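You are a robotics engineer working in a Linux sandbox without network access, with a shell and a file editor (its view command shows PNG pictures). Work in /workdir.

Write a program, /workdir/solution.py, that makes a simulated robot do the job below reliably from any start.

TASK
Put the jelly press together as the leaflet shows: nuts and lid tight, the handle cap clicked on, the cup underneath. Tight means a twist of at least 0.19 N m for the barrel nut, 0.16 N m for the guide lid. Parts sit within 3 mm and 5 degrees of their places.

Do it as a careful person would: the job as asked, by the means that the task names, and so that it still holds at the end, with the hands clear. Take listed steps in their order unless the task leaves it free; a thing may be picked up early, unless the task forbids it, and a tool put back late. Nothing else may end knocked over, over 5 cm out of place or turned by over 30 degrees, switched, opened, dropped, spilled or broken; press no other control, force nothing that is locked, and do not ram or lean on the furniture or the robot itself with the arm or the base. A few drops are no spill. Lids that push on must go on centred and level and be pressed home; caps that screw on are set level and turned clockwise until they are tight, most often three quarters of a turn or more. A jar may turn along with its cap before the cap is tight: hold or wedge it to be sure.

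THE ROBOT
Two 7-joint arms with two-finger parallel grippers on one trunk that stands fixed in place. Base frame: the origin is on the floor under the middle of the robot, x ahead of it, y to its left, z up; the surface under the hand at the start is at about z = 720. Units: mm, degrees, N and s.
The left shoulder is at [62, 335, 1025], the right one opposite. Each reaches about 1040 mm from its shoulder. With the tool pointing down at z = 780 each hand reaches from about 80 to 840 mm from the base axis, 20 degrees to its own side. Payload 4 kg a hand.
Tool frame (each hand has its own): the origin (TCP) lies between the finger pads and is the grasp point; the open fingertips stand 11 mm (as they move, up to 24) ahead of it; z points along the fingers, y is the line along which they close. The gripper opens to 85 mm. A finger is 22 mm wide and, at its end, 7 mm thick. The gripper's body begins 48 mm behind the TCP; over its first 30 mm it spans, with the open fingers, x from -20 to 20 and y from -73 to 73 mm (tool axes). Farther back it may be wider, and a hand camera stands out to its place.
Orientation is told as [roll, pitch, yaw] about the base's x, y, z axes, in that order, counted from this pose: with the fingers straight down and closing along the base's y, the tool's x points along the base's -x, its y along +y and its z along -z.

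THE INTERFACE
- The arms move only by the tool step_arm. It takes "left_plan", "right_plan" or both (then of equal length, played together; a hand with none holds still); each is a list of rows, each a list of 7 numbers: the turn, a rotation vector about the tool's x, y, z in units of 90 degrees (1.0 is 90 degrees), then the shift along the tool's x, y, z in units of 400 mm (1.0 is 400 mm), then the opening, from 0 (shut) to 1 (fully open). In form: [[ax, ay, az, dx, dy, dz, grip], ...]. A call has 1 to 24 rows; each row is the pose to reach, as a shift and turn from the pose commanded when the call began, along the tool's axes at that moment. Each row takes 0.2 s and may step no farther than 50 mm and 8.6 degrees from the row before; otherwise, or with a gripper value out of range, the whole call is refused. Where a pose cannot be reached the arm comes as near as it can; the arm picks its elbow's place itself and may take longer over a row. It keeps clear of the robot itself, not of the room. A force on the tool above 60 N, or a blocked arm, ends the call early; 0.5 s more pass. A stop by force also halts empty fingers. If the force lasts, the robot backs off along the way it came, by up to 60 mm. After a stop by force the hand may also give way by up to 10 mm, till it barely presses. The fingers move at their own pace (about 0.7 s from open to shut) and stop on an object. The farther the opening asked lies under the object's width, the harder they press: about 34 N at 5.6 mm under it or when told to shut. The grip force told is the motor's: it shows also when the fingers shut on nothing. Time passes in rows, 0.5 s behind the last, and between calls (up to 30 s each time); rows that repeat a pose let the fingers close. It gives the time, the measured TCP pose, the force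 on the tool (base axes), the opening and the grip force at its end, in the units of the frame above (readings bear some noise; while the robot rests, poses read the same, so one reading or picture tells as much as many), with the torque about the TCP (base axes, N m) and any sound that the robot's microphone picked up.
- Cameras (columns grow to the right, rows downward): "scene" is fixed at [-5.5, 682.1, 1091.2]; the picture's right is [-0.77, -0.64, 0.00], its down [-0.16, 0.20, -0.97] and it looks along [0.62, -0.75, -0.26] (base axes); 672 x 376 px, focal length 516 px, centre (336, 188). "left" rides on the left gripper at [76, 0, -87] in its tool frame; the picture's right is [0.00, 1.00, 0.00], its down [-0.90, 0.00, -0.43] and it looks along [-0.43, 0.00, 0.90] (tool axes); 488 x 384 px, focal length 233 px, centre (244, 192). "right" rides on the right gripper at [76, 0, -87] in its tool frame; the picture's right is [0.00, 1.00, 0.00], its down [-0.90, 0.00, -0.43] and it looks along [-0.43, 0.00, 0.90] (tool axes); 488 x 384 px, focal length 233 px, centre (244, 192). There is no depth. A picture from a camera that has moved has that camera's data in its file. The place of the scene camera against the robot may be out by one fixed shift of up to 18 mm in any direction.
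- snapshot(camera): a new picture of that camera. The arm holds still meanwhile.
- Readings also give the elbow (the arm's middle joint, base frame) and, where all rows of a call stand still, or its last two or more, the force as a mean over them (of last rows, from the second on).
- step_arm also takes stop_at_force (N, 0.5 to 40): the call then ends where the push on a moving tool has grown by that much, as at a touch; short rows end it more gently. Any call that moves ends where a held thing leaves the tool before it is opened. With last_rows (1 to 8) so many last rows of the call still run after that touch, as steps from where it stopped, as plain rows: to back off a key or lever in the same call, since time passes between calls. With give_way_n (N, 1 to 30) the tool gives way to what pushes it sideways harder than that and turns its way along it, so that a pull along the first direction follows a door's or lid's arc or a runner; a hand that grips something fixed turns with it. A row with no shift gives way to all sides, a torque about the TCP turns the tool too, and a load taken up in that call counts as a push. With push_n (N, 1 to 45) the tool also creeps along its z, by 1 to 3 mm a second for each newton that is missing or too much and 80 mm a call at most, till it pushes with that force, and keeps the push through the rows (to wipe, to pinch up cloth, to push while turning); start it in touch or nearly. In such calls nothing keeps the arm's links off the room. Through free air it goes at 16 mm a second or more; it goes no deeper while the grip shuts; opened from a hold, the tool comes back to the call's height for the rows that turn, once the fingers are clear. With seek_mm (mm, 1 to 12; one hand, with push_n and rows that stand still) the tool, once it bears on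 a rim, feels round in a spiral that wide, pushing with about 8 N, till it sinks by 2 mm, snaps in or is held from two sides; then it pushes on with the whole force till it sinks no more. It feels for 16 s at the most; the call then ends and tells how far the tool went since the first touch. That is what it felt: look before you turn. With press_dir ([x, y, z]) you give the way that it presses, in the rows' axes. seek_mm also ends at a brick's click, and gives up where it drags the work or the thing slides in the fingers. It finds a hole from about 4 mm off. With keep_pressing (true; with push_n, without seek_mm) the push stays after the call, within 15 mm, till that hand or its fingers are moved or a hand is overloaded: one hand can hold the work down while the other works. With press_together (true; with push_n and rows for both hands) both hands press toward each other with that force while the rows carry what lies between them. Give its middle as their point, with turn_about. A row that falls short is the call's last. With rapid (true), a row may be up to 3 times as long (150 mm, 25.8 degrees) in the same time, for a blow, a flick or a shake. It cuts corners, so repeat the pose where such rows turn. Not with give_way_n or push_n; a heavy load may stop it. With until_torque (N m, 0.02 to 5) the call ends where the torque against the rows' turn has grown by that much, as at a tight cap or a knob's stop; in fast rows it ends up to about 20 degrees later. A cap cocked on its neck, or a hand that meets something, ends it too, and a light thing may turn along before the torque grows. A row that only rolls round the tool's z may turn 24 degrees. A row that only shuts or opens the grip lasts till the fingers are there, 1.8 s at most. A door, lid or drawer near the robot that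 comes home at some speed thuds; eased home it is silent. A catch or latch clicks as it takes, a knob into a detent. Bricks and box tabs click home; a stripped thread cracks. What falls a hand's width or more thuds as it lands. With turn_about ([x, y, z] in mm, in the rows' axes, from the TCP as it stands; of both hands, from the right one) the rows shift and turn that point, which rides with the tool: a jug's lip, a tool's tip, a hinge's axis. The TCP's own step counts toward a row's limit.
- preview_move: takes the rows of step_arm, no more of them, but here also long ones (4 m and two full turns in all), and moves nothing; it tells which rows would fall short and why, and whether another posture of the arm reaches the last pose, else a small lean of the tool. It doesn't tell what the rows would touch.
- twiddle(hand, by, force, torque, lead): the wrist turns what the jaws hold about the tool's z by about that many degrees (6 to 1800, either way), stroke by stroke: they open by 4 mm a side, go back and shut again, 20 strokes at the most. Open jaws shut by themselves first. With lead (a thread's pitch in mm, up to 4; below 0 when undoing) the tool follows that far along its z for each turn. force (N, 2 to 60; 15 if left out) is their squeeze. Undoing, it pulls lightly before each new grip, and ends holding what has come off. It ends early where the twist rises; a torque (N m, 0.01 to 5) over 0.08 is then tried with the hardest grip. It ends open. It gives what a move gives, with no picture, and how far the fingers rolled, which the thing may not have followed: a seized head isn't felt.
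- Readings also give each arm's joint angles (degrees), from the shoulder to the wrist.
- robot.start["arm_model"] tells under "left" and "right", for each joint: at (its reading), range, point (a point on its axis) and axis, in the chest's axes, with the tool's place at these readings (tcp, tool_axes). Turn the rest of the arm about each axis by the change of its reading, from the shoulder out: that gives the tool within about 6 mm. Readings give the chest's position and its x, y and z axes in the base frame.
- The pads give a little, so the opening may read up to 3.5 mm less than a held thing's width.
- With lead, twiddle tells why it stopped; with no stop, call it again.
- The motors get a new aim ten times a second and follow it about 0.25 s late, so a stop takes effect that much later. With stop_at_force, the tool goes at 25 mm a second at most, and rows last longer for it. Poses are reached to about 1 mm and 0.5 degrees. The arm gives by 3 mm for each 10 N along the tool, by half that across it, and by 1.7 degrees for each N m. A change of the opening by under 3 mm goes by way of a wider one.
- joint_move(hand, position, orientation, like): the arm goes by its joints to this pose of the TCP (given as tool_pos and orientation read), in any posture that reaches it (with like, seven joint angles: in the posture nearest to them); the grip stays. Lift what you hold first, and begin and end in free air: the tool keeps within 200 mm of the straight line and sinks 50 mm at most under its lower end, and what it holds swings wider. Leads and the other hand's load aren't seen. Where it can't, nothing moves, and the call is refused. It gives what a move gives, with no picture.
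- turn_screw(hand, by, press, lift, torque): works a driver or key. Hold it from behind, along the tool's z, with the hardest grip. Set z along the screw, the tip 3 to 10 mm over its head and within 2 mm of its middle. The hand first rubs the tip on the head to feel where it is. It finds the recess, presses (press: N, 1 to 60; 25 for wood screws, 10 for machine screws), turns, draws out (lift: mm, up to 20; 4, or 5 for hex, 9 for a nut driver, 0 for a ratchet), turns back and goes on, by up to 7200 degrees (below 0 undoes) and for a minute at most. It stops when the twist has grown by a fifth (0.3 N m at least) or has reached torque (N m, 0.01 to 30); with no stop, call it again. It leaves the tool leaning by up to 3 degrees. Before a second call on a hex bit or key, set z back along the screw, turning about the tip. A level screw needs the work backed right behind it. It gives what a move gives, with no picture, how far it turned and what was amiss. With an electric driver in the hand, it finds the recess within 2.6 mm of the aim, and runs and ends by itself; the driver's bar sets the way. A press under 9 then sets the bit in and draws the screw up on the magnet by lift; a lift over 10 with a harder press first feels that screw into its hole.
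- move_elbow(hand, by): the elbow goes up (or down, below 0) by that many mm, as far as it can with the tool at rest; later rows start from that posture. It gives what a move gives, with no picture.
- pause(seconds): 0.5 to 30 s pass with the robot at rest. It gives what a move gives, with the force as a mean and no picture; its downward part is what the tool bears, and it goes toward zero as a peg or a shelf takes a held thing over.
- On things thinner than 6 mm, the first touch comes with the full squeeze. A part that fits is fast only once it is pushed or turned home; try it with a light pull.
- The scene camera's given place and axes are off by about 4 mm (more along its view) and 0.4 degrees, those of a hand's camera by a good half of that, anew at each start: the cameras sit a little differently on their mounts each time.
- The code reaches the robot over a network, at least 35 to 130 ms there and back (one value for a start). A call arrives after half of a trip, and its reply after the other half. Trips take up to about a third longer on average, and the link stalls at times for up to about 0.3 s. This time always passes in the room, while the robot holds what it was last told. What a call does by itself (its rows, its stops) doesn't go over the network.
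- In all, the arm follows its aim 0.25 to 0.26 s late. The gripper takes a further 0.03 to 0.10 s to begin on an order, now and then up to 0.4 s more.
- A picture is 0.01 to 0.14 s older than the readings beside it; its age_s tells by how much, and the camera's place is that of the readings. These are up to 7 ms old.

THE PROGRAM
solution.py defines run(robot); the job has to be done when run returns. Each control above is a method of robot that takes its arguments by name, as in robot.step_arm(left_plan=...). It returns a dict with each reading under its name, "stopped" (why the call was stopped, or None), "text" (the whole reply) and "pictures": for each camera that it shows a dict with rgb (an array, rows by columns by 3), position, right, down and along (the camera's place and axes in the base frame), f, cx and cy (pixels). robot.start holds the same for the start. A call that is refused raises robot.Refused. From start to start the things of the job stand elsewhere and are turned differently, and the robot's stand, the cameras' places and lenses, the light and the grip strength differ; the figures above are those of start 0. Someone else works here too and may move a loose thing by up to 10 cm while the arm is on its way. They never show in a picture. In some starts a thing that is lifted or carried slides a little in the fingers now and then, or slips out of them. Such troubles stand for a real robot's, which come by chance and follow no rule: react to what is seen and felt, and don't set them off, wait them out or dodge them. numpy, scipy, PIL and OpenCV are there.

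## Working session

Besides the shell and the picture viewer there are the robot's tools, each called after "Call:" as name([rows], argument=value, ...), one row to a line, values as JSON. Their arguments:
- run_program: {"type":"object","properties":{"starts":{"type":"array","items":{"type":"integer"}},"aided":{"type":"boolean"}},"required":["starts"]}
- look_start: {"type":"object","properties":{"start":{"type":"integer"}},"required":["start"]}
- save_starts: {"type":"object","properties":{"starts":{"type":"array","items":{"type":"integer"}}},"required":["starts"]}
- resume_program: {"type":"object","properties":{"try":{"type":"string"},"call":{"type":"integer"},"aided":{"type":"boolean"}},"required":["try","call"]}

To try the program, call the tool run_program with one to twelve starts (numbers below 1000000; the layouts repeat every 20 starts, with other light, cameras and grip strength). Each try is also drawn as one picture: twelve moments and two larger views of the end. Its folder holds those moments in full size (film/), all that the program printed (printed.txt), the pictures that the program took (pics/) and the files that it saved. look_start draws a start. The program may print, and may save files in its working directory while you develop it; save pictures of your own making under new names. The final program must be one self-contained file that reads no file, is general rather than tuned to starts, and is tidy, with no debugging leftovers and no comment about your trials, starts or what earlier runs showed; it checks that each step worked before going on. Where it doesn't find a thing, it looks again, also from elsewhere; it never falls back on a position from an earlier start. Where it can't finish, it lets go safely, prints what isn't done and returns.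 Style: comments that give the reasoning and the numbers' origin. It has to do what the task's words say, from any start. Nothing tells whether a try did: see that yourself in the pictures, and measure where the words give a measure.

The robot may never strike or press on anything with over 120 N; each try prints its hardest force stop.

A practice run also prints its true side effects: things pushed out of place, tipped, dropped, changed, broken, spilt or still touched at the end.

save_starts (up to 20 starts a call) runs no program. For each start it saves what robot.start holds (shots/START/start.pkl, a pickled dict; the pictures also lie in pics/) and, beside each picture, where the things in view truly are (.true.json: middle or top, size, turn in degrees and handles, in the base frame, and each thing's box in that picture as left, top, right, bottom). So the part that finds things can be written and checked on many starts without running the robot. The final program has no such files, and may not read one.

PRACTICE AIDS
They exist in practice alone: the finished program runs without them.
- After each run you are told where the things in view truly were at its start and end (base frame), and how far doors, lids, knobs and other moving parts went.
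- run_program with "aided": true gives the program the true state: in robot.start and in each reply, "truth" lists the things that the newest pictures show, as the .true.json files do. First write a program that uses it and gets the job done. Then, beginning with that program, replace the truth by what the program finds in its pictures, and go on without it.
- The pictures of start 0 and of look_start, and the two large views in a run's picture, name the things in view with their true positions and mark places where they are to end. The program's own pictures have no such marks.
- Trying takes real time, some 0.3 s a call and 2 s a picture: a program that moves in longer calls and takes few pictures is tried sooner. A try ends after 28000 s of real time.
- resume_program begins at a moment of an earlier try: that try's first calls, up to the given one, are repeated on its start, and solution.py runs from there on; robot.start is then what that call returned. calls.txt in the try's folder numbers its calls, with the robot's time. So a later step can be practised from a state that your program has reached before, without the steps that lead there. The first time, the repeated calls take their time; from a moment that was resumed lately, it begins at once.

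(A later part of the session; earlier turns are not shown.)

```bash
cd /workdir && cat src/g_scene.py src/z_debug.py src/x_inject.py build.py tools/detect.py
```

```text
# ---------------------------------------------------------------- what stands where

def check(stopped, doing):
    if stopped:
        raise Trouble(f'{doing}: {stopped}')


class Scene:
    """What is known to stand where, and the looking and the free moves that go with it."""

    def __init__(self, robot):
        self.link = Link(robot)
        self.arms = [Arm(self.link, 'left'), Arm(self.link, 'right')]
        self.busy = None                # the arm at work; the other one is parked
        self.stand, self.loose, self.built = None, [], []
        self.room = self.likely_room = Heights()
        self.first_spots = None         # where the things stood when they were first seen
        self.palette = None
        self.surveyed = False           # whether the stand's place can be relied on
        self.doubt = None               # a spot where a part went missing or something went wrong

    def things(self, but=None):
        return [thing for thing in [self.stand, *self.loose, *self.built] if thing and thing is not but]

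    def missing(self):
        kinds = [step.kind for step in STEPS]
        for thing in self.loose + self.built:
            kinds.remove(thing.kind)
        return kinds

    def look(self, arm):
        reply = self.link.call('snapshot', camera=arm.side)
        keep(self, arm, reply)  #D
        return View(reply['pictures'][arm.side], arm)

    def way_to(self, arm, goal, opening):
        """Empty fingers pass over the tallest loose part wherever it stands, since somebody may move it,
        and over a part that was lost as if it stood on the top plate."""
        tops = [SHAPES[step.kind].high[2] for step in STEPS[len(self.built):]]
        tops += [PLATE_TOP + SHAPES[kind].high[2] for kind in self.missing() if self.palette]
        return arm.route(arm.aim, goal, hand_points(opening), Heights(self.likely_room, self.things()), max([70, *tops]) + 25)

    def travel(self, arm, goal, opening=FULL_OPEN):
        """Takes an empty hand to the goal, or as far down toward it as there is room."""
        check(arm.follow(self.way_to(arm, goal, opening), opening), 'on the way')

    def park(self, arm):
        """Above the leaflet's top, out of the other arm's way, and so far out that the upper arm still leans ahead."""
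        goal = tool_pose((440, 480 * arm.sign, 1080), -90 * arm.sign)
        if arm.twisted:
            self.travel(arm, arm.within_reach(arm.aim.at_height(goal.p[2])))
            try:
                arm.untwist(goal)
            except Trouble as refusal:      # the posture is only awkward, so the work can go on in it
                print(refusal)
        if norm(arm.pose.p - goal.p) > 30:
            self.travel(arm, goal)

    def use(self, arm):
        self.park(self.arms[arm is self.arms[0]])
        if arm.twisted:
            self.park(arm)
        self.busy = arm

    def arm_for(self, spot):
        """The arm at work if it reaches high over the spot with ease, else the nearer one."""
        pose = tool_pose((*spot[:2], TABLE_Z + 250), 0)
        return min(self.arms, key=lambda arm: max(arm.stretch(pose), 695) - 0.1 * (arm is self.busy))

    def overview(self, arm):
        """Two views from 350 mm above the table, which cover what the arm reaches on its side."""
        self.use(arm)
        views = []
        for x, y, yaw in ((390, 130, 15), (570, 175, 25)):
            self.travel(arm, tool_pose((x, 50 + arm.sign * y, 1070), arm.sign * yaw))
            views.append(self.look(arm))
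        return views

    def look_round(self, arm, centre, sides=4, along=None):
        """Views of a spot from all sides, at changing heights and leans so that they also tell the camera's error.
        Given a direction to look along, they are taken from lower down and farther out."""
        self.use(arm)
        views, bearing = [], arm.bearing(tool_pose(centre, 0))
        first, stations = 180 / sides, ((30, 230, -12), (30, 190, 10), (30, 230, 10), (30, 190, -12))
        if along is not None:
            first, stations = np.clip(arm.sign * (along - bearing) % 90, 15, 75), [(95, centre[2] - TABLE_Z + 100, -10)] * 4
        for k, (out, height, pitch) in enumerate(stations[:sides]):
            yaw = bearing + arm.sign * (first + k * 360 / sides)
            goal = tool_pose(upright(*centre[:2], TABLE_Z, yaw).out((-out, 0, height)), yaw, pitch)
            for _ in range(3):      # drawn toward the shoulder, it may have to rise again
                goal = arm.within_reach(goal.at_height(self.way_to(arm, goal, FULL_OPEN)[-1].p[2]))
            arm.follow(self.way_to(arm, goal, FULL_OPEN), FULL_OPEN)       # a view from short of the goal will do too
            views.append(self.look(arm))
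        return views

    def survey(self):
        """Finds the stand from above, then looks round it with both hands for the parts and for the room."""
        left, right = self.arms
        self.surveyed = False
        views = self.overview(left) + self.overview(right)
        found = Overhead(views, TABLE_Z, (520, 50), 360).candidates('stand', 4)
        for stand in found:
            fit(stand, views, reaches=(8, 6, 4, 3, 2))
        stand = max(found, key=lambda stand: match(stand, views))
        note('stand', [round(match(s, views), 2) for s in found], stand.pose.p, stand.pose.yaw)  #D
        self.move_stand(stand)
        views += self.look_round(right, stand.pose.p) + self.look_round(left, stand.pose.p)
        stand = Thing('stand', stand.pose)
        fit(stand, views, self.built, reaches=(6, 4, 3, 2, 1.5), calibrate=self.arms)
        note('stand', round(match(stand, views, self.built), 2), off_truth(stand), [a.mount.round(2) for a in self.arms])  #D
        if match(stand, views, self.built) < 0.4:
            raise Trouble('the stand was not found')
        self.move_stand(stand)
        if self.palette is None:
            self.find_first(views)
            self.room, self.likely_room = map_room(views, self.things())
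        self.surveyed = True
        return views

    def move_stand(self, stand):
        """The stand isn't fixed to the table; what is built on it goes along."""
        for thing in self.built:
            thing.pose = stand.pose @ self.stand.pose.inv() @ thing.pose
        self.stand = stand

    def check_stand(self, views, held=()):
        """A single view gives the stand to about 1.2 mm, so only a greater shift of a stud is taken as a move."""
        stand, others = Thing('stand', self.stand.pose), [*held, *self.built, *self.loose]
        fit(stand, views, others, reaches=(6, 4, 3, 2, 1.5))
        studs = [(-STUD_X, 0, 0), (STUD_X, 0, 0)]
        shift = np.linalg.norm(stand.pose.out(studs) - self.stand.pose.out(studs), axis=1).max()
        note('  stand', round(match(stand, views, others), 2), round(shift, 1), off_truth(stand), 'was', off_truth(self.stand))  #D
        if match(stand, views, others) < 0.4:
            self.surveyed = False
            raise Trouble('the stand is no longer where it was')
        if shift > 2:
            self.move_stand(stand)

    def accept(self, scored):
        """Takes the best of the scored poses as those of the missing parts."""
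        for score, thing in sorted(scored, key=lambda pair: -pair[0]):
            if score > 0.31 and thing.kind in self.missing() and not any(map(thing.overlaps, self.things())):
                self.loose.append(thing)
                note('found', thing.kind, round(score, 2), thing.pose.p.round(), 'axis', thing.pose.R[:, 2].round(2), off_truth(thing), 'next', [(round(s, 2), t.pose.R[:, 2].round(1).tolist()) for s, t in sorted(scored, key=lambda pair: -pair[0]) if t.kind == thing.kind and t.pose.R[:, 2] @ thing.pose.R[:, 2] < 0.7][:1])  #D

    def find_first(self, views):
        """At first, everything stands upright on the table; this is also when the parts' colours are learnt."""
        overhead = Overhead(views, TABLE_Z, self.stand.pose.p, 380, behind=[self.stand])
        guesses = [thing for kind in sorted(set(self.missing())) for thing in overhead.candidates(kind, 5)]
        for thing in guesses:
            fit(thing, views, [self.stand], reaches=(4, 2.5, 1.5))
        self.accept([(match(thing, views, [self.stand]), thing) for thing in guesses])
        self.first_spots = np.array([thing.middle for thing in self.things()])
        self.palette = Palette(views, self.things())

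    def score(self, thing, views):
        """Edges count most, colours weed out look-alikes, and in doubt a part is taken as still upright."""
        known = self.things()
        if any(map(thing.overlaps, known)):
            return 0.0
        score = match(thing, views, known) * math.sqrt(self.palette.likeness(thing, views, known)) + 0.03 * (not thing.fallen)
        return score * (1 + 2 * pierced_end_down(thing, views)) if thing.kind == 'basket' and score > 0.3 else score

    def find_again(self, views, centre, half):
        """A missing part may have been moved, or have fallen any way up onto the table or onto the stand."""
        for kind in sorted(self.missing(), key=lambda kind: -SHAPES[kind].radius):
            known, weights, rests = self.things(), [self.palette.near(kind, view) for view in views], []
            for level, around, reach in ((0, centre, half), (BASE_TOP, self.stand.pose.p, 90), (PLATE_TOP, self.stand.pose.p, 90)):
                overhead = Overhead(views, TABLE_Z + level, around, reach, weights=weights)
                for thing in itertools.chain(*(overhead.candidates(kind, 3, *rest) for rest in ((0, 0), *FALLEN[kind]))):
                    if self.palette.likeness(thing, views, known) > 0.25:
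                        fit(thing, views, known, reaches=(4, 2.5, 1.5))
                        rests.append((self.score(thing, views), thing, overhead.table))
            rests.sort(key=lambda rest: -rest[0])
            scored = [rest[:2] for rest in rests]
            for enough in (0.75, 0.45, 0.45):       # unless one of these is plainly right, it may lean on something near them
                if rests and max(score for score, _ in scored) < enough:
                    _, rest, level = rests[0]
                    scored += self.leaning_near(rest, level, views)
                    rests = [other for other in rests if norm(other[1].middle - rest.middle) > 25]
            self.accept(scored)

    def leaning_near(self, rest, level, views):
        """Scored poses for a part that is roughly there; they have to be clearly better than a plain way to rest."""
        known = self.things()
        clearest = sorted(views, key=lambda view: -len(view.colours(rest, known)) / norm(view.camera().p - rest.middle))[:4]
        guesses = any_way_up(rest.kind, rest.middle, level, clearest, [self.palette.near(rest.kind, view) for view in clearest], 10)
        guesses.append(Thing(rest.kind, rest.pose))
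        for guess in guesses:
            fit(guess, clearest, known, (8, 8, 8, 15, 15, 15), guess.pose.R, (6, 5, 4, 3, 2, 1.5, 1.5))
            if guess.kind == 'bar' and guess.pose.R[2, 2] < 0:      # either face of it may be its top
                guess.pose = guess.pose @ Pose(2 * guess.shape.middle, about('x', 180))
        return [(self.score(guess, views) - 0.06, guess) for guess in guesses]

    def look_close(self, part):
        """Finds a part anew in four low views, two of them along its axis."""
        x, y, _ = part.pose.R[:, 2]
        views = self.look_round(self.arm_for(part.middle), part.middle, along=math.degrees(math.atan2(y, x)))
        self.loose.remove(part)
        self.check_loose(views)
        self.find_again(views, part.middle, 110)

    def lose(self, part):
        self.loose.remove(part)
        self.doubt = part.pose.p

    def still_there(self, part, view, limit):
        """Fits a loose part anew in a view; if it is not there, it is struck off the known things."""
        seen = Thing(part.kind, part.pose)
        if part.fallen and len(view.outline(seen, self.things(part))[0]) < len(part.shape.points) / 4:
            note('  out of sight')  #D
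            return      # a hand that leans far has it out of sight
        fit(seen, [view], self.things(part), reaches=(5, 3, 2, 1.5))
        score = match(seen, [view], self.things(part))
        note('  sees', part.kind, round(score, 2), (seen.pose.p - part.pose.p).round(1), off_truth(seen))  #D
        if score < 0.25 or norm(seen.pose.p - part.pose.p) > limit:
            self.lose(part)
            raise Trouble(f'the {part.kind} is no longer where it was')
        part.pose = seen.pose

    def check_loose(self, views, but=None):
        """Strikes off the loose parts whose places are in plain sight and do not show them."""
        for part in [part for part in self.loose if part is not but]:
            seen, others = Thing(part.kind, part.pose), self.things(part)
            if sum(len(view.outline(seen, others)[0]) for view in views) > 30:
                fit(seen, views, others, reaches=(3, 2))
                if match(seen, views, others) < 0.22:
                    note('  gone', part.kind, round(match(seen, views, others), 2), off_truth(part))  #D
                    self.lose(part)


# dev only
import pickle, traceback, re
DEV = {'truth': {}, 'views': [], 'log': None}
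KIND = {'press stand': 'stand', 'catch cup': 'cup', 'press barrel': 'barrel', 'pierced basket': 'basket', 'plunger': 'plunger', 'handle bar': 'bar', 'barrel nut': 'nut', 'guide lid': 'lid', 'handle cap': 'cap'}
def begin(job):
    DEV['job'] = job; DEV['log'] = open('log.txt', 'w', buffering=1); np.set_printoptions(suppress=True, linewidth=250)
def note(*a):
    if DEV['log']: print('%5.0f' % DEV['job'].link.last['time'], *a, file=DEV['log'])
def keep(job, arm, reply):
    T = reply.get('truth') or []
    for k in set(t['name'] for t in T):
        new = [t for t in T if t['name'] == k]
        old = [t for t in DEV['truth'].get(k, []) if all(norm(np.subtract(t['centre'], n['centre'])) > 8 for n in new)]
        DEV['truth'][k] = new + (old[:3] if k == 'barrel nut' else [])
    DEV['views'].append(dict(side=arm.side, p=arm.pose.p, R=arm.pose.R, width=arm.width, camera_at=arm.camera_at, mount=arm.mount.copy(), truth=T, time=job.link.last['time'],
                             things=[(t.kind, t.pose.p, t.pose.R) for t in job.things()]))
    note('   pic', len(DEV['views']) - 1)
def off_truth(thing):
    T = [t for k, v in DEV['truth'].items() if KIND.get(k) == thing.kind for t in v]
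    if not T: return ''
    own = {'stand': (0, 10, 59.5), 'cup': (0, -26.7, 21), 'barrel': (0, 0, 30), 'nut': (0, 0, 8), 'basket': (0, 0, 33.5), 'plunger': (0, 0, 64.5), 'lid': (0, 0, 16), 'bar': (0, 0, 7), 'cap': (0, 0, 8)}[thing.kind]
    c = thing.pose.out(own); t = min(T, key=lambda t: norm(c - t['centre']))
    r = REPEATS.get(thing.kind)
    return 'err%s' % (c - t['centre']).round(1) + (' yaw%.1f' % ((thing.pose.yaw - t['yaw'] + r / 2) % r - r / 2) if r else '') + (' tilt%s' % t['tilt'] if t['tilt'] else '')
def finish(job):
    note('END', len(job.built), traceback.format_exc() if sys.exc_info()[0] else '')
    pickle.dump(DEV['views'], open('views.pkl', 'wb'))
import sys


# dev only: drops parts on purpose on the way, to try the recovery
def drop_on_way(job, plan, dice, lowest=30):
    arm = plan.arm
    route = job.carrying_way(plan, arm.aim)
    poses = [arm.within_reach(pose, REACH[1] + 5) for pose in arm.path(arm.aim, route[0], 22)] + route[1:]
    fine, at = [], arm.aim
    for pose in poses:
        n = max(1, math.ceil(max(norm(pose.p - at.p) / 48, at.angle_to(pose) / 8.4)))
        fine += [blend(at, pose, (k + 1) / n) for k in range(n)]; at = pose
    high = [k for k, pose in enumerate(fine) if (pose @ plan.in_hand).p[2] > TABLE_Z + lowest] or [len(fine) - 1]
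    k = min(int(dice.choice(high)) - 1, len(fine) - 1); k = max(k, 0)
    first = max(0, k - 12)
    if first: arm.play(fine[:first])
    rest = (fine[k:k + 4] + [fine[-1]] * 4)[:4]
    rows = arm.rows(fine[first:k], 0) + arm.rows(rest, min(85, plan.hold.width + 8))
    reply = job.link.call('step_arm', **{arm.side + '_plan': rows})
    arm.aim = arm.pose; arm.opening = min(85, plan.hold.width + 8)
    arm.grip(0)
    note('DROP', plan.part.kind, k, 'of', len(fine), 'from', job.stand.pose.into((fine[min(k + 1, len(fine) - 1)] @ plan.in_hand).p).round())


_carry, _init, _slide = Job.carry, Job.__init__, Job.slide_home
def init(self, robot):
    _init(self, robot)
    s = robot.start
    self.dice = np.random.default_rng(int(abs(s['left_tool_pos'][0] * 10 + s['right_wrist_force'][0] * 1000 + s['left_wrist_force'][1] * 100)) + SEED)
    self.drops = {0: 2, 3: 1, 4: 1, 6: 1, 5: self.dice.random() < .3, 8: self.dice.random() < .3, 1: self.dice.random() < .2, 7: self.dice.random() < .2}
    self.short = self.dice.random() < 0.5
def carry(self, plan):
    if self.drops.get(self.done) and plan.part.kind == STEPS[self.done].kind and not plan.onto_table:
        self.drops[self.done] -= 1; drop_on_way(self, plan, self.dice); self.reset = True
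        raise Trouble('dropped')
    _carry(self, plan)
def slide_home(self, plan):
    if self.short: note('NO SLIDE')
    else: _slide(self, plan)
_sort = Job.sort_out
class Floor(Exception): pass
def sort_out(self, *a):
    _sort(self, *a)
    if any(t['centre'][2] < 600 for k, v in DEV['truth'].items() if k in KIND for t in v): note('FLOOR'); raise Floor
_work = Job.work
def work(self):
    try: return _work(self)
    except Floor: print('floor'); return False
Job.carry, Job.__init__, Job.slide_home, Job.sort_out, Job.work = carry, init, slide_home, sort_out, work
SEED = 1
import glob, sys, re
final = 'final' in sys.argv
extra = [a for a in sys.argv[1:] if a.endswith('.py')]
files = sorted(f for f in glob.glob('/workdir/src/*.py') if f.split('/')[-1][0] in 'abcdefghij')
if not final: files += ['/workdir/src/z_debug.py'] + extra
src = ''.join(open(f).read() for f in files)
if final: src = ''.join(l for l in src.splitlines(True) if not l.rstrip().endswith('#D'))
compile(src, 'solution.py', 'exec')
open('/workdir/solution.py', 'w').write(src); print(len(src.splitlines()), 'lines')
"""offline finding of dropped parts: detect.py kind|all [name ...]"""
import sys; sys.path.insert(0,'/workdir/tools')
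from cases import *
from multiprocessing import Pool
import functools
cv2.setNumThreads(1)
def collect():
    out=[]
    for d in sorted(glob.glob('/workdir/runs/02[2356789]_start*')):
        try: r=Run(d)
        except Exception: continue
        name=d.split('/')[-1].replace('_start','s')[1:]; seen=[]
        for i,l in r.marks('DROP')+r.marks('left the tool')+r.marks('left the fingers'):
            kind=re.search(r'(DROP|carrying the|TROUBLE the) (\w+)',l).group(2)
            def truth(js):
                T=[t for j in js if j<len(r.V) for t in r.V[j]['truth'] if t['name']==NAME[kind] and all(S.norm(o.middle-t['centre'])>10 for o in r.things(i+1) if o.kind==kind)]
                return T[-1] if T and T[-1]['centre'][2]>700 else None
            t=truth(range(i+1,i+4))
            if not t: continue
            out.append(dict(name=f'{name}{kind}{i+1}',d=d,kind=kind,truth=t,views=range(i+1,i+4),known=i+1,half=200))
            for j in range(i+4,min(i+60,len(r.V)-3)):
                near=[S.norm((r.V[k]['p']-t['centre'])[:2]) for k in range(j,j+4)]
                if all(60<x<130 for x in near) and len({r.V[k]['side'] for k in range(j,j+4)})==1 and truth(range(j,j+4)):
                    if S.norm(np.subtract(truth(range(j,j+4))['centre'],t['centre']))<2: out.append(dict(name=f'{name}{kind}{j}c',d=d,kind=kind,truth=t,views=range(j,j+4),known=i+1,half=110))
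                    break
    return out
@functools.lru_cache(2)
def base(d):
    r=Run(d); V=[r.view(i) for i in range(12)]; first=r.things(12); return r,S.Palette(V,first),S.map_room(V,first)
def scene(c):
    r,pal,maps=base(c['d']); sc=S.Scene.__new__(S.Scene); k=r.things(c['known']); sc.stand=k[0]; sc.loose=[]; sc.built=k[1:]; sc.palette=pal; sc.room,sc.likely_room=maps
    sc.missing=lambda:[] if sc.loose else [c['kind']]; return sc,[r.view(i) for i in c['views']]
def one(c):
    sc,V=scene(c); t=c['truth']; t0=time.time(); L=[]; S.note=lambda *a: L.append(a); kind=c['kind']
    sc.find_again(V,np.array(t['centre']),c['half']); f=[l for l in L if l[0]=='found']
    if not f: return c['name'],'tilt %d NONE'%t['tilt'],'none',None
    th=sc.loose[0]; got=np.degrees(np.arccos(th.pose.R[2,2].clip(-1,1))); e=th.pose.out(OWN[kind])-t['centre']
    dt=min(abs(got-t['tilt']),abs(180-got-t['tilt']) if kind=='bar' else 999)
    v='ok' if S.norm(e)<4 and dt<6 else 'near' if S.norm(e)<50 else 'FALSE'
    return c['name'],'tilt %d got %.0f %s %s %s %.0fs'%(t['tilt'],got,f[0][2],e.round(),[x[0] for x in f[0][-1]],time.time()-t0),v,f[0][2]
if __name__=='__main__':
    C=[c for c in collect() if sys.argv[1] in ('all',c['kind']) and (len(sys.argv)<3 or c['name'] in sys.argv) and (c['truth']['tilt']>3 or c['truth']['foot_top_z'][0]>725)]
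    with Pool(2) as pool: R=pool.map(one,C,3)
    for n,s,v,_ in R:
        if v!='ok' or len(sys.argv)>2: print(n,s,v)
    print(len(R),'ok',sum(r[2]=='ok' for r in R),'scores',np.percentile([r[3] for r in R if r[2]=='ok'] or [0],[0,10,50,90]))
```

```bash
cd /workdir && sed -n 1,290p src/h_job.py
```

```text
# ---------------------------------------------------------------- planning how to move a part

SET_DOWN = 10.0     # a way onto the table ends this high, since a part may have sunk in the fingers


@dataclass
class Offer:
    """Holds on a part, and the ways that it may be brought in them."""
    holds: list
    ways: list
    onto_table: bool = True     # rather than to its place on the press


class Plan:
    def __init__(self, arm, part, hold, way, onto_table, cost):
        self.arm, self.part, self.hold, self.onto_table, self.cost = arm, part, hold, onto_table, cost
        self.in_hand = hold.tool.inv()      # the part's pose in the tool frame
        self.way = way                      # its poses from above its place to where it is lowered
        self.trail = []                     # those that it has passed, by which the hand can get out again

    def tool(self, pose):
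        """The tool's pose that puts the part at this one."""
        return pose @ self.in_hand.inv()

    @property
    def held(self):
        return Thing(self.part.kind, self.arm.pose @ self.in_hand)

    @property
    def in_fingers(self):
        return self.arm.opening < 1 and abs(self.arm.width - self.hold.width) < 2.7

    def body(self):
        return np.vstack([hand_points(self.hold.width), self.in_hand.out(self.part.shape.points)])


class Planner(Scene):
    def __init__(self, robot):
        super().__init__(robot)
        self.failed = []        # arms and grasps that went wrong: others are preferred, and none is tried a third time
        self.wary = False       # whether the hand must keep off all that is only likely to stand round the work

    def options(self, part, offers, most=math.inf):
        """The plans among the offers that the arms reach and that leave the hand room, with so many ways to a hold at most."""
        everything, *maps = (Heights(room, self.things(part)) for room in (self.likely_room, self.room, self.likely_room))
        for heights in maps:        # the holds themselves keep the fingers off what the part rests on
            heights.grid[heights.grid < part.pose.out(part.shape.points)[:, 2].min()] = 0
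        top = part.pose.out(part.shape.points[::4])
        top = self.stand.pose.into(top[top[:, 2] > part.middle[2]])
        for offer in [offer for offer in offers if offer.holds and offer.ways]:
            grasps = [part.pose @ hold.tool for hold in offer.holds]
            hand = hand_points(offer.holds[0].opening)
            sure, likely = (heights.clearance(grasps, hand) for heights in maps)
            for hold, grasp, room, likely_room in zip(offer.holds, grasps, sure, likely):
                arms = [arm for arm in self.arms if (likely_room if self.wary else room) >= 2 and arm.reaches(grasp)]
                if not arms or grasp.out(hand)[:, 2].min() < TABLE_Z + 1:
                    continue
                ways = offer.ways
                if offer.onto_table:
                    lifts = everything.lift_needed([way[0].raised(-SET_DOWN) @ hold.tool for way in ways], hand, 8)
                    ways = [way for way, lift in zip(ways, lifts) if lift <= 0]
                # Room round the hand counts most, then sight of the part, an easy posture and a short way.
                hidden = self.stand.shape.hides(top, self.stand.pose.into(grasp.out(CAMERA_AT))).mean()
                cost = hold.cost + 40 / room + (14 - likely_room) / 7 + 3 * (likely_room == 0) + 5 * hidden
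                for arm in arms:
                    tried = sum(other is arm and norm(pose.p - grasp.p) < 30 and pose.angle_to(grasp) < 40
                                for other, pose in self.failed)
                    for way in ways[::1 + int(len(ways) / most)] if tried < 2 else []:
                        tools = [grasp] + [pose @ hold.tool for pose in way]
                        if all(map(arm.reaches, tools)):
                            rolling = np.abs(np.diff([arm.roll] + [arm.roll_at(tool) for tool in tools])).sum() / 300
                            length = (norm(arm.aim.p - grasp.p) + norm(grasp.p - tools[1].p)) / 600 + norm(way[-1].p - way[0].p) / 40
                            effort = max(map(arm.strain, tools)) + rolling + length
                            yield Plan(arm, part, hold, way, offer.onto_table, cost + 3 * tried + effort)

    def carrying_way(self, plan, start, heights=None):
        """Low, so that a part that slips doesn't fall far, but over any part whose place isn't known."""
        heights = heights or Heights(self.likely_room, self.things(plan.part))
        unknown = self.missing()
        if plan.part not in self.loose:
            unknown.remove(plan.part.kind)
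        floor = 20 + max([0] + [SHAPES[kind].high[2] for kind in unknown])
        return plan.arm.route(start, plan.tool(plan.way[0]), plan.body(), heights, floor, low=True)

    def plan(self, part, offers):
        """The best option whose whole way is in reach, or None. The robot is asked twice at most about a hold and arm."""
        heights, asked = Heights(self.likely_room, self.things(part)), []
        for plan in sorted(self.options(part, offers), key=lambda plan: plan.cost)[:1500]:
            arm, grasp, opening = plan.arm, plan.tool(part.pose), plan.hold.opening
            if asked.count((arm, plan.hold)) == 2:
                continue
            legs = [[grasp] + self.carrying_way(plan, grasp, heights), [plan.tool(pose) for pose in plan.way]]
            if all(map(arm.reaches, legs[0])):
                asked.append((arm, plan.hold))
                if arm.reaches(self.way_to(arm, grasp, opening)[-1]):
                    self.use(arm)
                    if arm.previews(self.way_to(arm, grasp, opening), *legs):
                        return plan
            if len(asked) == 40:
                break
        return None

    def spare_ways(self, part, R):
        """Ways onto the roomiest spots between where the things stood at first, which are surely on the table."""
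        heights = Heights(self.likely_room, self.things(part))
        inside = np.zeros(heights.grid.shape, np.uint8)
        cv2.fillConvexPoly(inside, cv2.convexHull(heights.cells(self.first_spots).astype(np.int32)), 1)
        room = cv2.distanceTransform(np.uint8(heights.grid == 0), cv2.DIST_L2, 5) * inside
        places = []
        for _ in range(10):
            row, column = np.unravel_index(np.argmax(room), room.shape)
            cv2.circle(room, (int(column), int(row)), 20, 0, -1)
            spot = Heights.CORNER + Heights.CELL * np.array([column, row])
            places += [resting(part.kind, about('z', yaw) @ R, *spot) for yaw in range(0, 360, 30)]
        return [[pose.raised(SET_DOWN)] for pose, room in zip(places, heights.clearance(places, part.shape.points)) if room > 10]

    def table_offers(self, part, turned):
        return [Offer(holds, self.spare_ways(part, R)) for holds, R in table_holds(part, turned)]

    def plan_room(self, part, offers, itself=True):
        """A plan to move a part that no hand can take on from where it is, or else the neighbour in its way."""
        def least_cost():
            return min((plan.cost for plan in self.options(part, offers[:2], 6)), default=math.inf)

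        def cost_with(moved, pose):
            stood, moved.pose = moved.pose, pose
            cost, moved.pose = least_cost(), stood
            return cost

        # A move only helps if it opens an option that is better than those which the robot has just turned down.
        to_beat, points = least_cost() - 1, part.pose.out(part.shape.points)
        for moved in sorted(self.loose, key=lambda other: (other is not part, other.gap(points).min()))[not itself:4]:
            if moved is not part and cost_with(moved, moved.pose.raised(-TABLE_Z)) >= to_beat:
                continue
            lists, (R, *_) = zip(*table_holds(moved, turned=False))
            ways = [(cost_with(moved, way[0].raised(-SET_DOWN)), way) for way in self.spare_ways(moved, R)]
            ways = [way for cost, way in sorted(ways, key=lambda pair: pair[0]) if cost < to_beat]
            for count in (6, 20, len(ways)):
                plan = self.plan(moved, [Offer(holds, ways[:count]) for holds in lists])
                if plan:
                    note('aside', moved.kind, plan.arm.side, plan.way[0].p.round(), round(plan.way[0].yaw))  #D
                    return plan
        return None

    def plans(self, part, step):
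        """The moves that would get the part nearer to its place, the most welcome first; None where there is none."""
        self.wary = part.fallen
        if not part.fallen:
            offers = [Offer(upright_holds(part.kind), step.ways(self.stand.pose), onto_table=False)]
            yield self.plan(part, offers)
        else:
            # To turn it up, the hand leans far and its back comes low over the table. Where that is crowded,
            # the part goes to a roomier spot first, and before that the neighbour that hinders this.
            offers = self.table_offers(part, turned=True)
            yield self.plan(part, offers)
        yield self.plan_room(part, offers)
        yield self.plan_room(part, self.table_offers(part, turned=False), itself=False)
        if self.wary:
            self.wary = False
            yield self.plan_room(part, offers)
            yield self.plan(part, offers)


# ---------------------------------------------------------------- handling a part

class Handler(Planner):
    def __init__(self, robot):
        super().__init__(robot)
        self.under_way = None       # the plan that is being carried out

    def pick(self, plan):
        """Looks from above and again with the fingers round the part, then shuts them."""
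        arm, part = plan.arm, plan.part
        note(part.kind, arm.side, 'at', part.pose.p.round(), 'yaw', round(plan.tool(part.pose).yaw), 'to', round(plan.tool(plan.way[0]).yaw), 'pitch', round(math.degrees(math.asin(plan.tool(part.pose).R[2, 0]))), arm.reading('joint angles'))  #D
        self.under_way = plan
        self.travel(arm, plan.tool(part.pose), plan.hold.opening)
        self.still_there(part, self.look(arm), 8)
        grasp = plan.tool(part.pose)
        check(arm.move(grasp.at_height(arm.aim.p[2])) or arm.move(grasp, 10, stop_at_force=5), f'reaching for the {part.kind}')
        arm.settle(grasp)
        view = self.look(arm)
        self.still_there(part, view, 4)
        plan.in_hand.p[::2] = arm.pose.into(part.pose.p)[::2]       # sideways, the pads centre it
        arm.grip(0)
        note('  grip', arm.width, arm.reading('grasp_force'), plan.in_hand.p.round(1))  #D
        self.check_loose([view], but=part)
        self.loose.remove(part)
        if not plan.in_fingers:
            raise Trouble(f'the fingers read {arm.width:.0f} mm on the {part.kind}')

    def carry(self, plan):
        check(plan.arm.follow(self.carrying_way(plan, plan.arm.aim)), f'carrying the {plan.part.kind}')
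        if not plan.in_fingers:
            raise Trouble(f'the {plan.part.kind} has left the fingers')

    def check_hold(self, plan):
        """Between flat pads a part can sink and tilt by its weight, and a round one can roll; a picture tells."""
        arm, kind = plan.arm, plan.part.kind
        view, held = self.look(arm), plan.held
        across = arm.pose.R[:, 1]
        axes = np.array([np.cross(across, held.pose.R[:, 2]), across, held.pose.R[:, 2]]).T
        reaches, turn = (8, 6, 4, 3, 2, 1.5), 3 if kind == 'barrel' else 0
        if turn:
            fit(held, [view], freedom=(0, 0, 0, 0, 0, turn), axes=axes, reaches=reaches)
        slid = Thing(kind, held.pose)
        fit(slid, [view], freedom=(0, 0, 6, 0, 4, turn), axes=axes, reaches=reaches)
        note('  hold', round(match(held, [view]), 2), round(match(slid, [view]), 2), 'shift', ((slid.pose.p - held.pose.p) @ axes).round(1), 'turn', (Rot.from_matrix(slid.pose.R @ held.pose.R.T).as_rotvec(degrees=True) @ axes).round(1), 'true', off_truth(held), 'slid', off_truth(slid))  #D
        # The fit itself is good to about 1.5 mm, and a part does not rise in the fingers.
        if match(slid, [view]) > match(held, [view]) + 0.08 and slid.middle[2] < held.middle[2] - 1:
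            held = slid
        plan.in_hand = arm.pose.inv() @ held.pose
        return view

    def approach(self, plan):
        arm, doing = plan.arm, f'bringing the {plan.part.kind} to its place'
        check(arm.move(plan.tool(plan.way[0]).at_height(arm.aim.p[2])), doing)
        for pose in plan.way:
            check(arm.move(plan.tool(pose), 4, stop_at_force=4), doing)
            arm.settle(plan.tool(pose))
            plan.trail.append(pose)

    def lower(self, plan, depth):
        """Lowers the part at 10 mm a second until it touches; tells how far above the depth it then is."""
        stopped = plan.arm.move(plan.tool(plan.way[-1].at_height(depth - 2)), 2, stop_at_force=4)
        short = plan.held.pose.p[2] - depth
        note('  lowered', plan.part.kind, 'short', round(short, 1), 'xy', (plan.held.pose.p - plan.way[-1].p)[:2].round(1), plan.arm.reading('wrist_force'), (stopped or '')[:70])  #D
        if not plan.in_fingers:
            raise Trouble(f'the {plan.part.kind} has left the fingers')
        return short

    def release(self, plan):
        """Opens, rises off the part and goes back out the way it came."""
        arm = plan.arm
        arm.grip(plan.hold.opening)
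        self.under_way = None
        check(arm.move(arm.aim.raised(24), 8), 'letting go')
        if len(plan.way) > 1 and plan.trail:
            check(arm.move(plan.tool(plan.trail[0]).at_height(arm.aim.p[2]), 20), 'letting go')

    def set_down(self, plan):
        """Sets the held part on the table at the end of its way."""
        self.carry(plan)
        self.approach(plan)
        place = plan.way[-1].raised(-SET_DOWN)
        self.lower(plan, place.p[2])
        plan.part.pose = place
        self.loose.append(plan.part)
        self.release(plan)

    def let_go(self):
        """After a trouble: a part that is still held goes back to where it was taken from."""
        plan, self.under_way = self.under_way, None
        if plan is None:
            if self.busy and self.busy.opening < 1:
                self.busy.grip(min(FULL_OPEN, self.busy.width + 10))
            return
        self.failed.append((plan.arm, plan.tool(plan.part.pose)))
        self.doubt = blend(plan.held.pose, plan.part.pose, 0.4).p       # a loss is noticed some way after it
        if plan.arm.opening < 1 and plan.arm.width > 3 and not plan.in_fingers:
            # Still held, but by another of its widths, so it has slid by up to a pad's length.
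            plan.in_hand = plan.arm.pose.inv() @ plan.held.pose.raised(-38)
            plan.hold = Hold(plan.in_hand.inv(), plan.arm.width)
        if plan.in_fingers:
            try:
                for pose in reversed(plan.trail):
                    check(plan.arm.move(plan.tool(pose), 8), f'drawing the {plan.part.kind} back')
                plan.way, plan.trail = [plan.part.pose.raised(SET_DOWN)], []
                return self.set_down(plan)
            except Trouble as trouble:
                print(trouble)
        if plan.in_fingers:
            plan.arm.move(plan.arm.aim.at_height(TABLE_Z), 4, stop_at_force=3)
        if plan.arm.opening < 1:
            self.release(plan)


# ---------------------------------------------------------------- the job

class Job(Handler):
    def __init__(self, robot):
        super().__init__(robot)
        self.done = 0           # how many of the steps are finished
        self.turns = 0.0        # how far the part of the present step has been screwed down

    def seated(self, step, views, but=None):
        """The step's part if the views show it in its place, else None. Only the cup has play, along its rails."""
        others, cup = self.things(but), step.kind == 'cup'
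        tries = itertools.product({step.seat, step.rests or step.seat}, (0, -3, -6, -9) if cup else (0,),
```

```bash
cd /workdir && sed -n 291,540p src/h_job.py
```

```text
                                  range(0, 180, 15) if step.kind == 'bar' else (0,))
        guesses = [Thing(step.kind, step.place(self.stand.pose, height) @ upright(0, y, 0, yaw)) for height, y, yaw in tries]
        for guess in guesses:
            fit(guess, views, others, (0.3, 3 if cup else 0.3, 0.3, 0, 0, 10), self.stand.pose.R, reaches=(4, 2.5, 1.5))
        seen = max(guesses, key=lambda guess: match(guess, views, others))
        note('  seated', step.kind, round(match(seen, views, others), 2), 'like', round(self.palette.likeness(seen, views, others), 2), self.stand.pose.into(seen.pose.p).round(1), round(wrap(seen.pose.yaw - self.stand.pose.yaw), 1), off_truth(seen))  #D
        # The empty barrel's edges can pass for the basket's, so that has to show its colour too.
        if match(seen, views, others) > 0.3 and (step.kind != 'basket' or self.palette.likeness(seen, views, others) > 0.3):
            return seen
        return None

    def take_stock(self):
        """Looks round where a part went missing, then round the stand, then farther out, where a round part may roll."""
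        spot, self.doubt = self.doubt, None
        if self.surveyed and spot is not None:
            self.sort_out(self.look_round(self.arm_for(spot), spot, 3), spot, 200)
        if not self.surveyed or self.missing():
            self.sort_out(self.survey(), self.stand.pose.p, 380)
        for bearing in (90, -90, 140, -140, 45, -45):
            if self.missing():
                spot = self.stand.pose.p + about('z', bearing) @ (320, 0, 0)
                self.sort_out(self.look_round(self.arm_for(spot), spot, 3), spot, 250)

    def sort_out(self, views, centre, half):
        """Finds the missing parts; the one for the present step may have dropped right into its place."""
        step = STEPS[self.done]
        self.check_loose(views)
        if len(self.built) == self.done and step.kind in self.missing():
            self.built += filter(None, [self.seated(step, views)])
        known = len(self.loose)
        self.find_again(views, centre, half)
        for part in self.loose[known:]:
            if part in self.loose:
                self.look_close(part)

    def insert(self, plan, step):
        arm, kind = plan.arm, step.kind
        view, stood = self.check_hold(plan), self.stand.pose
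        if kind != 'cup':       # which is held too far out for the stand to be in sight
            self.check_stand([view], [plan.held])
            plan.way = [self.stand.pose @ stood.inv() @ pose for pose in plan.way]
        self.approach(plan)
        depth = TABLE_Z + (step.rests or step.seat)
        if kind == 'basket':
            tips = plan.in_hand.into(hand_points(plan.hold.width))[:, 2].min()
            depth = max(depth, TABLE_Z + step.entry + 3 - tips)
        # A part that is caught stands 7.5 mm too high or more. One that is only wedged goes in when the hand
        # pushes and gives way sideways; one that is on a rim has to feel for its hole.
        self.lower(plan, depth)
        for how in ({'give_way_n': 1}, {'seek_mm': 4}, {'give_way_n': 1}, None):
            short = plan.held.pose.p[2] - depth
            if short < 5:
                break
            if how is None:
                raise Trouble(f'the {kind} stays {short:.0f} mm above its seat')
            arm.press(7, **how)
            note('  pushed', round(plan.held.pose.p[2] - depth, 1))  #D
        if kind == 'cup':
            self.slide_home(plan)
            self.lower(plan, depth)

    def slide_home(self, plan):
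        """Slides the cup back between the rails, just off the base, until it touches the stop. The arm gives
        about 2 mm by then, so a touch before that is the base's friction and calls for more lift."""
        arm, back = plan.arm, self.stand.pose.R[:, 1]
        for lift in (2.5, 1.5):
            arm.move(arm.pose.raised(lift))
            arm.move(arm.aim.shifted((5 - self.stand.pose.into(plan.held.pose.p)[1]) * back), 0.6, stop_at_force=2.5)
            note('  home', self.stand.pose.into(plan.held.pose.p).round(1), arm.reading('wrist_force'))  #D
            if self.stand.pose.into(plan.held.pose.p)[1] > 0.5:
                break
        plan.way[-1] = plan.held.pose.shifted(-1.0 * back)

    def put(self, step):
        """Brings the step's part from the table to its place and looks that it is there."""
        for _ in range(7):
            parts = [part for part in self.loose if part.kind == step.kind]
            if not parts:
                raise Trouble(f'the {step.kind} cannot be found')
            part = min(parts, key=lambda part: norm(part.pose.p - step.place(self.stand.pose).p))
            plan = next(filter(None, self.plans(part, step)), None)
            if not plan or not plan.onto_table:
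                break
            fallen = plan.part.fallen
            self.pick(plan)
            self.set_down(plan)
            if fallen:
                self.look_close(plan.part)
        if not plan or plan.onto_table:
            raise Trouble(f'no arm can bring the {part.kind} to its place')
        self.pick(plan)
        self.carry(plan)
        self.link.heard, self.turns = '', 0.0
        self.insert(plan, step)
        self.built.append(Thing(step.kind, step.place(self.stand.pose, step.rests)))
        self.release(plan)
        self.travel(plan.arm, plan.arm.aim.raised(30), plan.hold.opening)
        if not self.seated(step, [self.look(plan.arm)], but=self.built[-1]):
            self.doubt = self.built.pop().pose.p
            raise Trouble(f'the {step.kind} does not show in its place')

    def come_over(self, spot, opening):
        """Brings an empty hand above a spot on the press; gives the arm, and its upright pose at a height there."""
        arm = self.arm_for(spot)
        self.use(arm)

        def over(height):
            return tool_pose((*spot[:2], TABLE_Z + height), arm.aim.yaw)

        self.travel(arm, over(0).at_height(spot[2]), opening)
        return arm, over

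    def screw(self, step):
        """Runs the part down its thread in strokes of the wrist and tightens it to 0.3 N m."""
        grip, needed = GRIPS[step.kind], (step.rests - step.seat) / step.thread
        opening = grip.width + 10
        # The nut's knurl stays between the pads all the way down; over the lid the palm keeps 2 mm off the rod.
        lowest = step.seat + 29.5 if step.kind == 'nut' else 160.6
        arm, over = self.come_over(step.place(self.stand.pose).p, opening)
        for _ in range(round(2 * needed) + 4):
            if arm.roll > -60:
                check(arm.spin(-min(300, arm.roll + 160), 0), 'turning back')
            stroke = min(300, 175 - arm.roll)
            start = over(lowest + step.thread * stroke / 360)
            check(arm.move(start.at_height(arm.aim.p[2])) or arm.move(start, 4, stop_at_force=5), f'taking the {step.kind} again')
            arm.settle(start)
            arm.grip(0)
            if abs(arm.width - grip.width) > 3:
                raise Trouble(f'the fingers read {arm.width:.0f} mm on the {step.kind}')
            yaw = arm.pose.yaw
            roll = arm.roll  #D
            stopped = arm.spin(stroke, step.thread, until_torque=0.08)
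            self.turns += (stroke - (stroke - yaw + arm.pose.yaw + 20) % 360 + 20) / 360
            note('  stroke', round(stroke), round(roll), round(arm.roll), round(self.turns, 2), arm.width, arm.reading('wrist_force'), (stopped or '')[:70], self.link.last.get(arm.side + " joints allow a turn about the tool's z of"))  #D
            tight = stopped and 'torque asked' in arm.twiddle(60, step.thread, torque=0.3)
            if tight and self.turns < needed - 0.4:
                # Tight too soon, so it sits askew on its thread: it is undone and let settle.
                arm.twiddle(-360 * (self.turns + 0.4), -step.thread)
                tight, self.turns = False, 0.0
            arm.grip(opening)
            if tight:
                return
        raise Trouble(f'the {step.kind} is not tight on its seat after {self.turns:.1f} turns')

    def click(self, step):
        """Presses the cap with the shut fingertips, a little harder each time, until it is heard to take."""
        arm, over = self.come_over(step.place(self.stand.pose).p, 0)
        touch = step.rests + SHAPES['cap'].high[2] + tips_ahead(0)
        check(arm.move(over(touch + 4), 4, stop_at_force=4), 'coming down on the cap')
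        arm.settle(over(touch + 4))
        arm.move(over(touch - 2), 1, stop_at_force=3)
        note('  touch', round(arm.pose.p[2] - TABLE_Z - touch, 1))  #D
        for force in (15, 22, 30):
            arm.press(force)
            if 'snap' in self.link.heard or 'click' in self.link.heard:
                return check(arm.move(arm.aim.raised(20), 8), 'letting go')
        raise Trouble('the cap did not click')

    def adjust(self, seen, place):
        """Takes the bar beside the cap, or the cup by its handle, and moves it the last bit to its place."""
        grip = GRIPS[seen.kind]
        holds = [(x, 0, yaw, 0) for x in (28, -28) for yaw in grip.yaws] if seen.kind == 'bar' else [(*grip.spots[0], 90, -22)]
        grasps = [seen.pose @ grip.tool((x, y), yaw, pitch) for x, y, yaw, pitch in holds]
        options = [(arm, grasp) for arm in self.arms for grasp in grasps if arm.reaches(grasp)]
        if not options:
            raise Trouble(f'no arm can set the {seen.kind} straight')
        arm, grasp = min(options, key=lambda option: option[0].strain(option[1]) + abs(option[0].roll_at(option[1])) / 180)
        self.use(arm)
        self.travel(arm, grasp, grip.width + 13)
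        check(arm.move(grasp, 4, stop_at_force=4), f'reaching for the {seen.kind}')
        arm.settle(grasp)
        arm.grip(0)
        held, rows = seen.pose.inv() @ arm.aim, 4 + round(seen.pose.angle_to(place) / 3)
        arm.play([blend(seen.pose, place, (row + 1) / rows) @ held for row in range(rows)], stop_at_force=6)
        arm.grip(grip.width + 13)
        check(arm.move(arm.aim.raised(24), 8), 'letting go')

    def inspect(self):
        """Looks at the finished press from all sides; the barrel and what is in it hardly show any more. The bar can
        turn on its rod and the cup slide between its rails, so these are held to two thirds of the task's limits."""
        if not self.surveyed:
            self.survey()
        views = self.look_round(self.arm_for(self.stand.pose.p), self.stand.pose.p)
        self.check_stand(views)
        for step, thing in zip(STEPS, self.built):
            if step.kind not in ('barrel', 'basket', 'plunger'):
                seen = self.seated(step, views, but=thing)
                if not seen:
                    raise Trouble(f'the {step.kind} does not show in its place')
                off = thing.pose.inv() @ seen.pose
                skew = wrap(2 * off.yaw) / 2
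                if step.kind in ('bar', 'cup') and (abs(skew) > 3.3 or off.p[1] < -2):
                    self.adjust(seen, Pose(thing.pose.p, about('z', -skew) @ seen.pose.R).at_height(seen.pose.p[2]))
                    return False
        return True

    def go_on(self):
        """Does what is next; tells whether the job is finished."""
        if self.done == len(STEPS):
            return self.inspect()
        step = STEPS[self.done]
        if not self.surveyed or self.doubt is not None or self.missing():
            self.take_stock()
        if len(self.built) == self.done:
            self.put(step)
        if step.thread:
            self.screw(step)
        if step.kind == 'cap':
            self.click(step)
        self.built[-1].pose = step.place(self.stand.pose)
        self.done += 1
        return False

    def work(self):
        """Each step has six tries; after a trouble the hand lets go safely and the robot looks again."""
        tries = 0
        while tries < 6:
            done = self.done
            try:
                self.let_go()
                if self.go_on():
                    return True
            except Trouble as trouble:
                print(trouble)
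                note('TROUBLE', trouble, [(a.side, a.pose.p, a.width) for a in self.arms])  #D
            tries = tries + 1 if self.done == done else 0
            self.surveyed &= tries != 3
        return False


def run(robot):
    job = Job(robot)
    begin(job)  #D
    try:
        finished = job.work()
    finally:
        finish(job)  #D
    for clear in (job.let_go, lambda: job.park(job.arms[0]), lambda: job.park(job.arms[1])):
        try:
            clear()
        except Trouble as trouble:
            print(trouble)
    left = [step.kind for step in STEPS[job.done:]] + ['the last check']
    print('The press is put together.' if finished else 'Not done: ' + ', '.join(left))
```

```bash
cd /workdir && cat tools/cases.py tools/runviews.py tools/dev.py; ls runs | tail -15; ls runs/025_start26
```

```text
import sys; sys.path.insert(0,'/workdir/tools')
from runviews import *
def cases(pattern='021_start*'):
    out=[]
    for d in sorted(glob.glob('/workdir/runs/'+pattern)):
        r=Run(d); r.name=d.split('start')[-1]
        for c in pickle.load(open(d+'/cases.pkl','rb')):
            if c['truth'] and c['truth']['centre'][2]>700:
                t=c['truth']; c['run']=r; c['plain']=t['foot_top_z'][0]<722 and (t['tilt']<3 or (c['kind']=='bar' and t['tilt']>177)); c['name']=f"{r.name}{c['kind']}{c['step']}"; out.append(c)
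    return out
def crop(v,c,half=55,size=210,ths=(),others=()):
    cam=v.camera(); uv=v.project(np.array(c,float)); r=v.f*half/cam.into(c)[2]; k=size/(2*r)
    im=cv2.warpAffine((255*(v.rgb/255.)**.7).astype('u1'),np.array([[k,0,size/2-k*uv[0]],[0,k,size/2-k*uv[1]]]),(size,size),flags=cv2.INTER_CUBIC)
    for t in ths:
        for p in (v.outline(t,others)[1]-uv)*k+size/2: cv2.circle(im,(int(round(p[0])),int(round(p[1]))),0 if size<250 else 1,(255,0,255),-1)
    return np.ascontiguousarray(im[::-1,::-1])
NAME={v:k for k,v in KIND.items()}
def injected(pattern):
    """cases from whole runs: the views after a drop"""
    out=[]
    for d in sorted(glob.glob('/workdir/runs/'+pattern)):
        r=Run(d); r.name=d.split('/')[-1].replace('_start','s')[1:]
        for i,l in r.marks('DROP')+r.marks('left the tool'):
            kind=re.search(r'(DROP|carrying the) (\w+)',l).group(2)
            T=[t for j in range(i+1,i+4) for t in r.V[j]['truth'] if t['name']==NAME[kind] and all(S.norm(o.middle-t['centre'])>10 for o in r.things(i+1) if o.kind==kind)]
            if T and T[-1]['centre'][2]>700:
                t=T[-1]; out.append(dict(kind=kind,run=r,truth=t,views=(i+1,i+4,i+8),name=r.name+kind,spot=None,plain=t['foot_top_z'][0]<722 and t['tilt']<3))
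    return out
import sys; sys.path.insert(0,'/workdir/tools')
from dev import *
OWN={'stand': (0, 10, 59.5), 'cup': (0, -26.7, 21), 'barrel': (0, 0, 30), 'nut': (0, 0, 8), 'basket': (0, 0, 33.5), 'plunger': (0, 0, 64.5), 'lid': (0, 0, 16), 'bar': (0, 0, 7), 'cap': (0, 0, 8)}
class Run:
    def __init__(s,d):
        s.d=d if d.startswith('/') else '/workdir/runs/'+d; s.V=pickle.load(open(s.d+'/views.pkl','rb')); s.fs=[f for f in sorted(glob.glob(s.d+'/pics/*.png'),key=lambda f:int(f.split('/')[-1].split('_')[0])) if '/000_' not in f]
        s.log=open(s.d+'/log.txt').read().splitlines()
    def view(s,i):
        r=s.V[i]; a=FakeArm(r['side']); a.mount=r['mount'].copy() if r['mount'].any() else [q for q in s.V if q['side']==r['side']][-1]['mount'].copy(); a.camera_at=r['camera_at']
        return view(s.fs[i],a,r['width'],S.Pose(r['p'],r['R']))
    def things(s,i): return [S.Thing(k,S.Pose(p,R)) for k,p,R in s.V[i]['things']]
    def err(s,i,th):
        T=[t for t in s.V[i]['truth'] if KIND.get(t['name'])==th.kind]
        if not T: return np.full(3,np.nan),None
        c=th.pose.out(OWN[th.kind]); t=min(T,key=lambda t:S.norm(c-t['centre'])); return c-t['centre'],t
    def marks(s,word):
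        out=[];i=None
        for l in s.log:
            m=re.search(r' pic (\d+)',l)
            if m: i=int(m.group(1))
            elif word in l: out.append((i,l))
        return out
import sys,glob,json,pickle,re,time,types
import numpy as np, cv2
from PIL import Image
np.set_printoptions(suppress=True,linewidth=200)
def load(parts='abcdefghijz'):
    m=types.ModuleType('sol'); sys.modules['sol']=m; src=''.join(open(f).read() for f in sorted(glob.glob('/workdir/src/*.py')) if f.split('/')[-1][0] in parts)
    exec(compile(src,'sol','exec'),m.__dict__); return m
S=load()
class FakeArm:
    def __init__(s,side): s.side=side; s.mount=np.zeros(6); s.camera_at=np.array([75.7,0,-87.4]); s.width=85.; s.pose=None
NOM=S.Pose((75.6,0,-87.3),np.array([[0,1,0],[-.9028,0,-.43],[-.43,0,.9028]]).T)
def pic(f):
    j=json.load(open(f[:-4]+'.json')); j['rgb']=np.array(Image.open(f).convert('RGB')); return j
def view(f,arm,width=85.,tool=None):
    j=pic(f); cam=S.Pose(j['position'],S.Rot.from_matrix(np.array([j['right'],j['down'],j['along']]).T).as_matrix())
    arm.pose=tool or cam@NOM.inv(); arm.width=width; v=S.View(j,arm); v.name=f.split('/')[-1]; return v
KIND={'press stand':'stand','catch cup':'cup','press barrel':'barrel','pierced basket':'basket','plunger':'plunger','handle bar':'bar','barrel nut':'nut','guide lid':'lid','handle cap':'cap'}
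def things(truth):
    out=[]
    for t in truth:
        if t['name'] in KIND:
            k=KIND[t['name']]; P=S.upright(*t['centre'][:2],t['foot_top_z'][0],t['yaw'])
            P=S.Pose(P.out({'stand':(0,-10,0),'cup':(0,26.7,0)}.get(k,(0,0,0))),P.R)
            if not any(o.kind==k and S.norm(o.pose.p-P.p)<5 for o in out): out.append(S.Thing(k,P))
    return out
def survey(s,run='011'):
    d=f'/workdir/runs/{run}_start{s}'; arms={k:FakeArm(k) for k in('left','right')}
    L=[l for l in open(d+'/log.txt') if l.startswith(('far','near','ring'))]
    fs=[f for f in sorted(glob.glob(d+'/pics/*.png')) if '000_' not in f]; V=[]
    for l,f in zip(L,fs):
        a=[np.array(x.split(),float) for x in re.findall(r'\[(.*?)\]',l)]
        V.append(view(f,arms[l.split()[1]],tool=S.Pose(a[0],S.Rot.from_euler('xyz',a[1],degrees=True).as_matrix()@S.TOOL_DOWN)))
    return V,arms,pickle.load(open(d+'/truth.pkl','rb'))
STARTS=[0,1,3,5,9,11,12,13,14,16,18,19]
def draw(v,ths,sc=2,crop=None,others=None,mask=False,size=None):
    uvs=[v.outline(t,ths if others is None else others)[1] for t in ths]; uv=np.vstack(uvs)
    lo,hi=np.array([0,0]),np.array([488,384])
    if crop and len(uv): lo=np.maximum(uv.min(0)-crop,0).astype(int);hi=np.minimum(uv.max(0)+crop,hi).astype(int)
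    if size: sc=size/max(hi-lo)
    im=(255*(v.rgb/255.)**.7)
    if mask: im[...,2]+=(1-v.free)*70
    im=cv2.resize(im.clip(0,255).astype('u1')[lo[1]:hi[1],lo[0]:hi[0]],None,fx=sc,fy=sc,interpolation=cv2.INTER_CUBIC)
    for p in (uv-lo+.5)*sc-.5: cv2.circle(im,(int(round(p[0])),int(round(p[1]))),1,(255,0,255),-1)
    return np.ascontiguousarray(im[::-1,::-1])
def sheet(ims,cols,f='/workdir/view/a.png'):
    w=max(i.shape[1] for i in ims);h=max(i.shape[0] for i in ims)
    W=np.zeros((h*((len(ims)+cols-1)//cols),w*cols,3),np.uint8)
    for k,i in enumerate(ims): W[k//cols*h:k//cols*h+i.shape[0],k%cols*w:k%cols*w+i.shape[1]]=i
    Image.fromarray(W).save(f)
023_start7
023_start9
024_start0
025_start0
025_start16
025_start18
025_start19
025_start2
025_start26
025_start28
025_start30
025_start35
025_start37
025_start4
025_start9
calls.txt
film
film.png
log.txt
pics
printed.txt
solution.py
views.pkl
```

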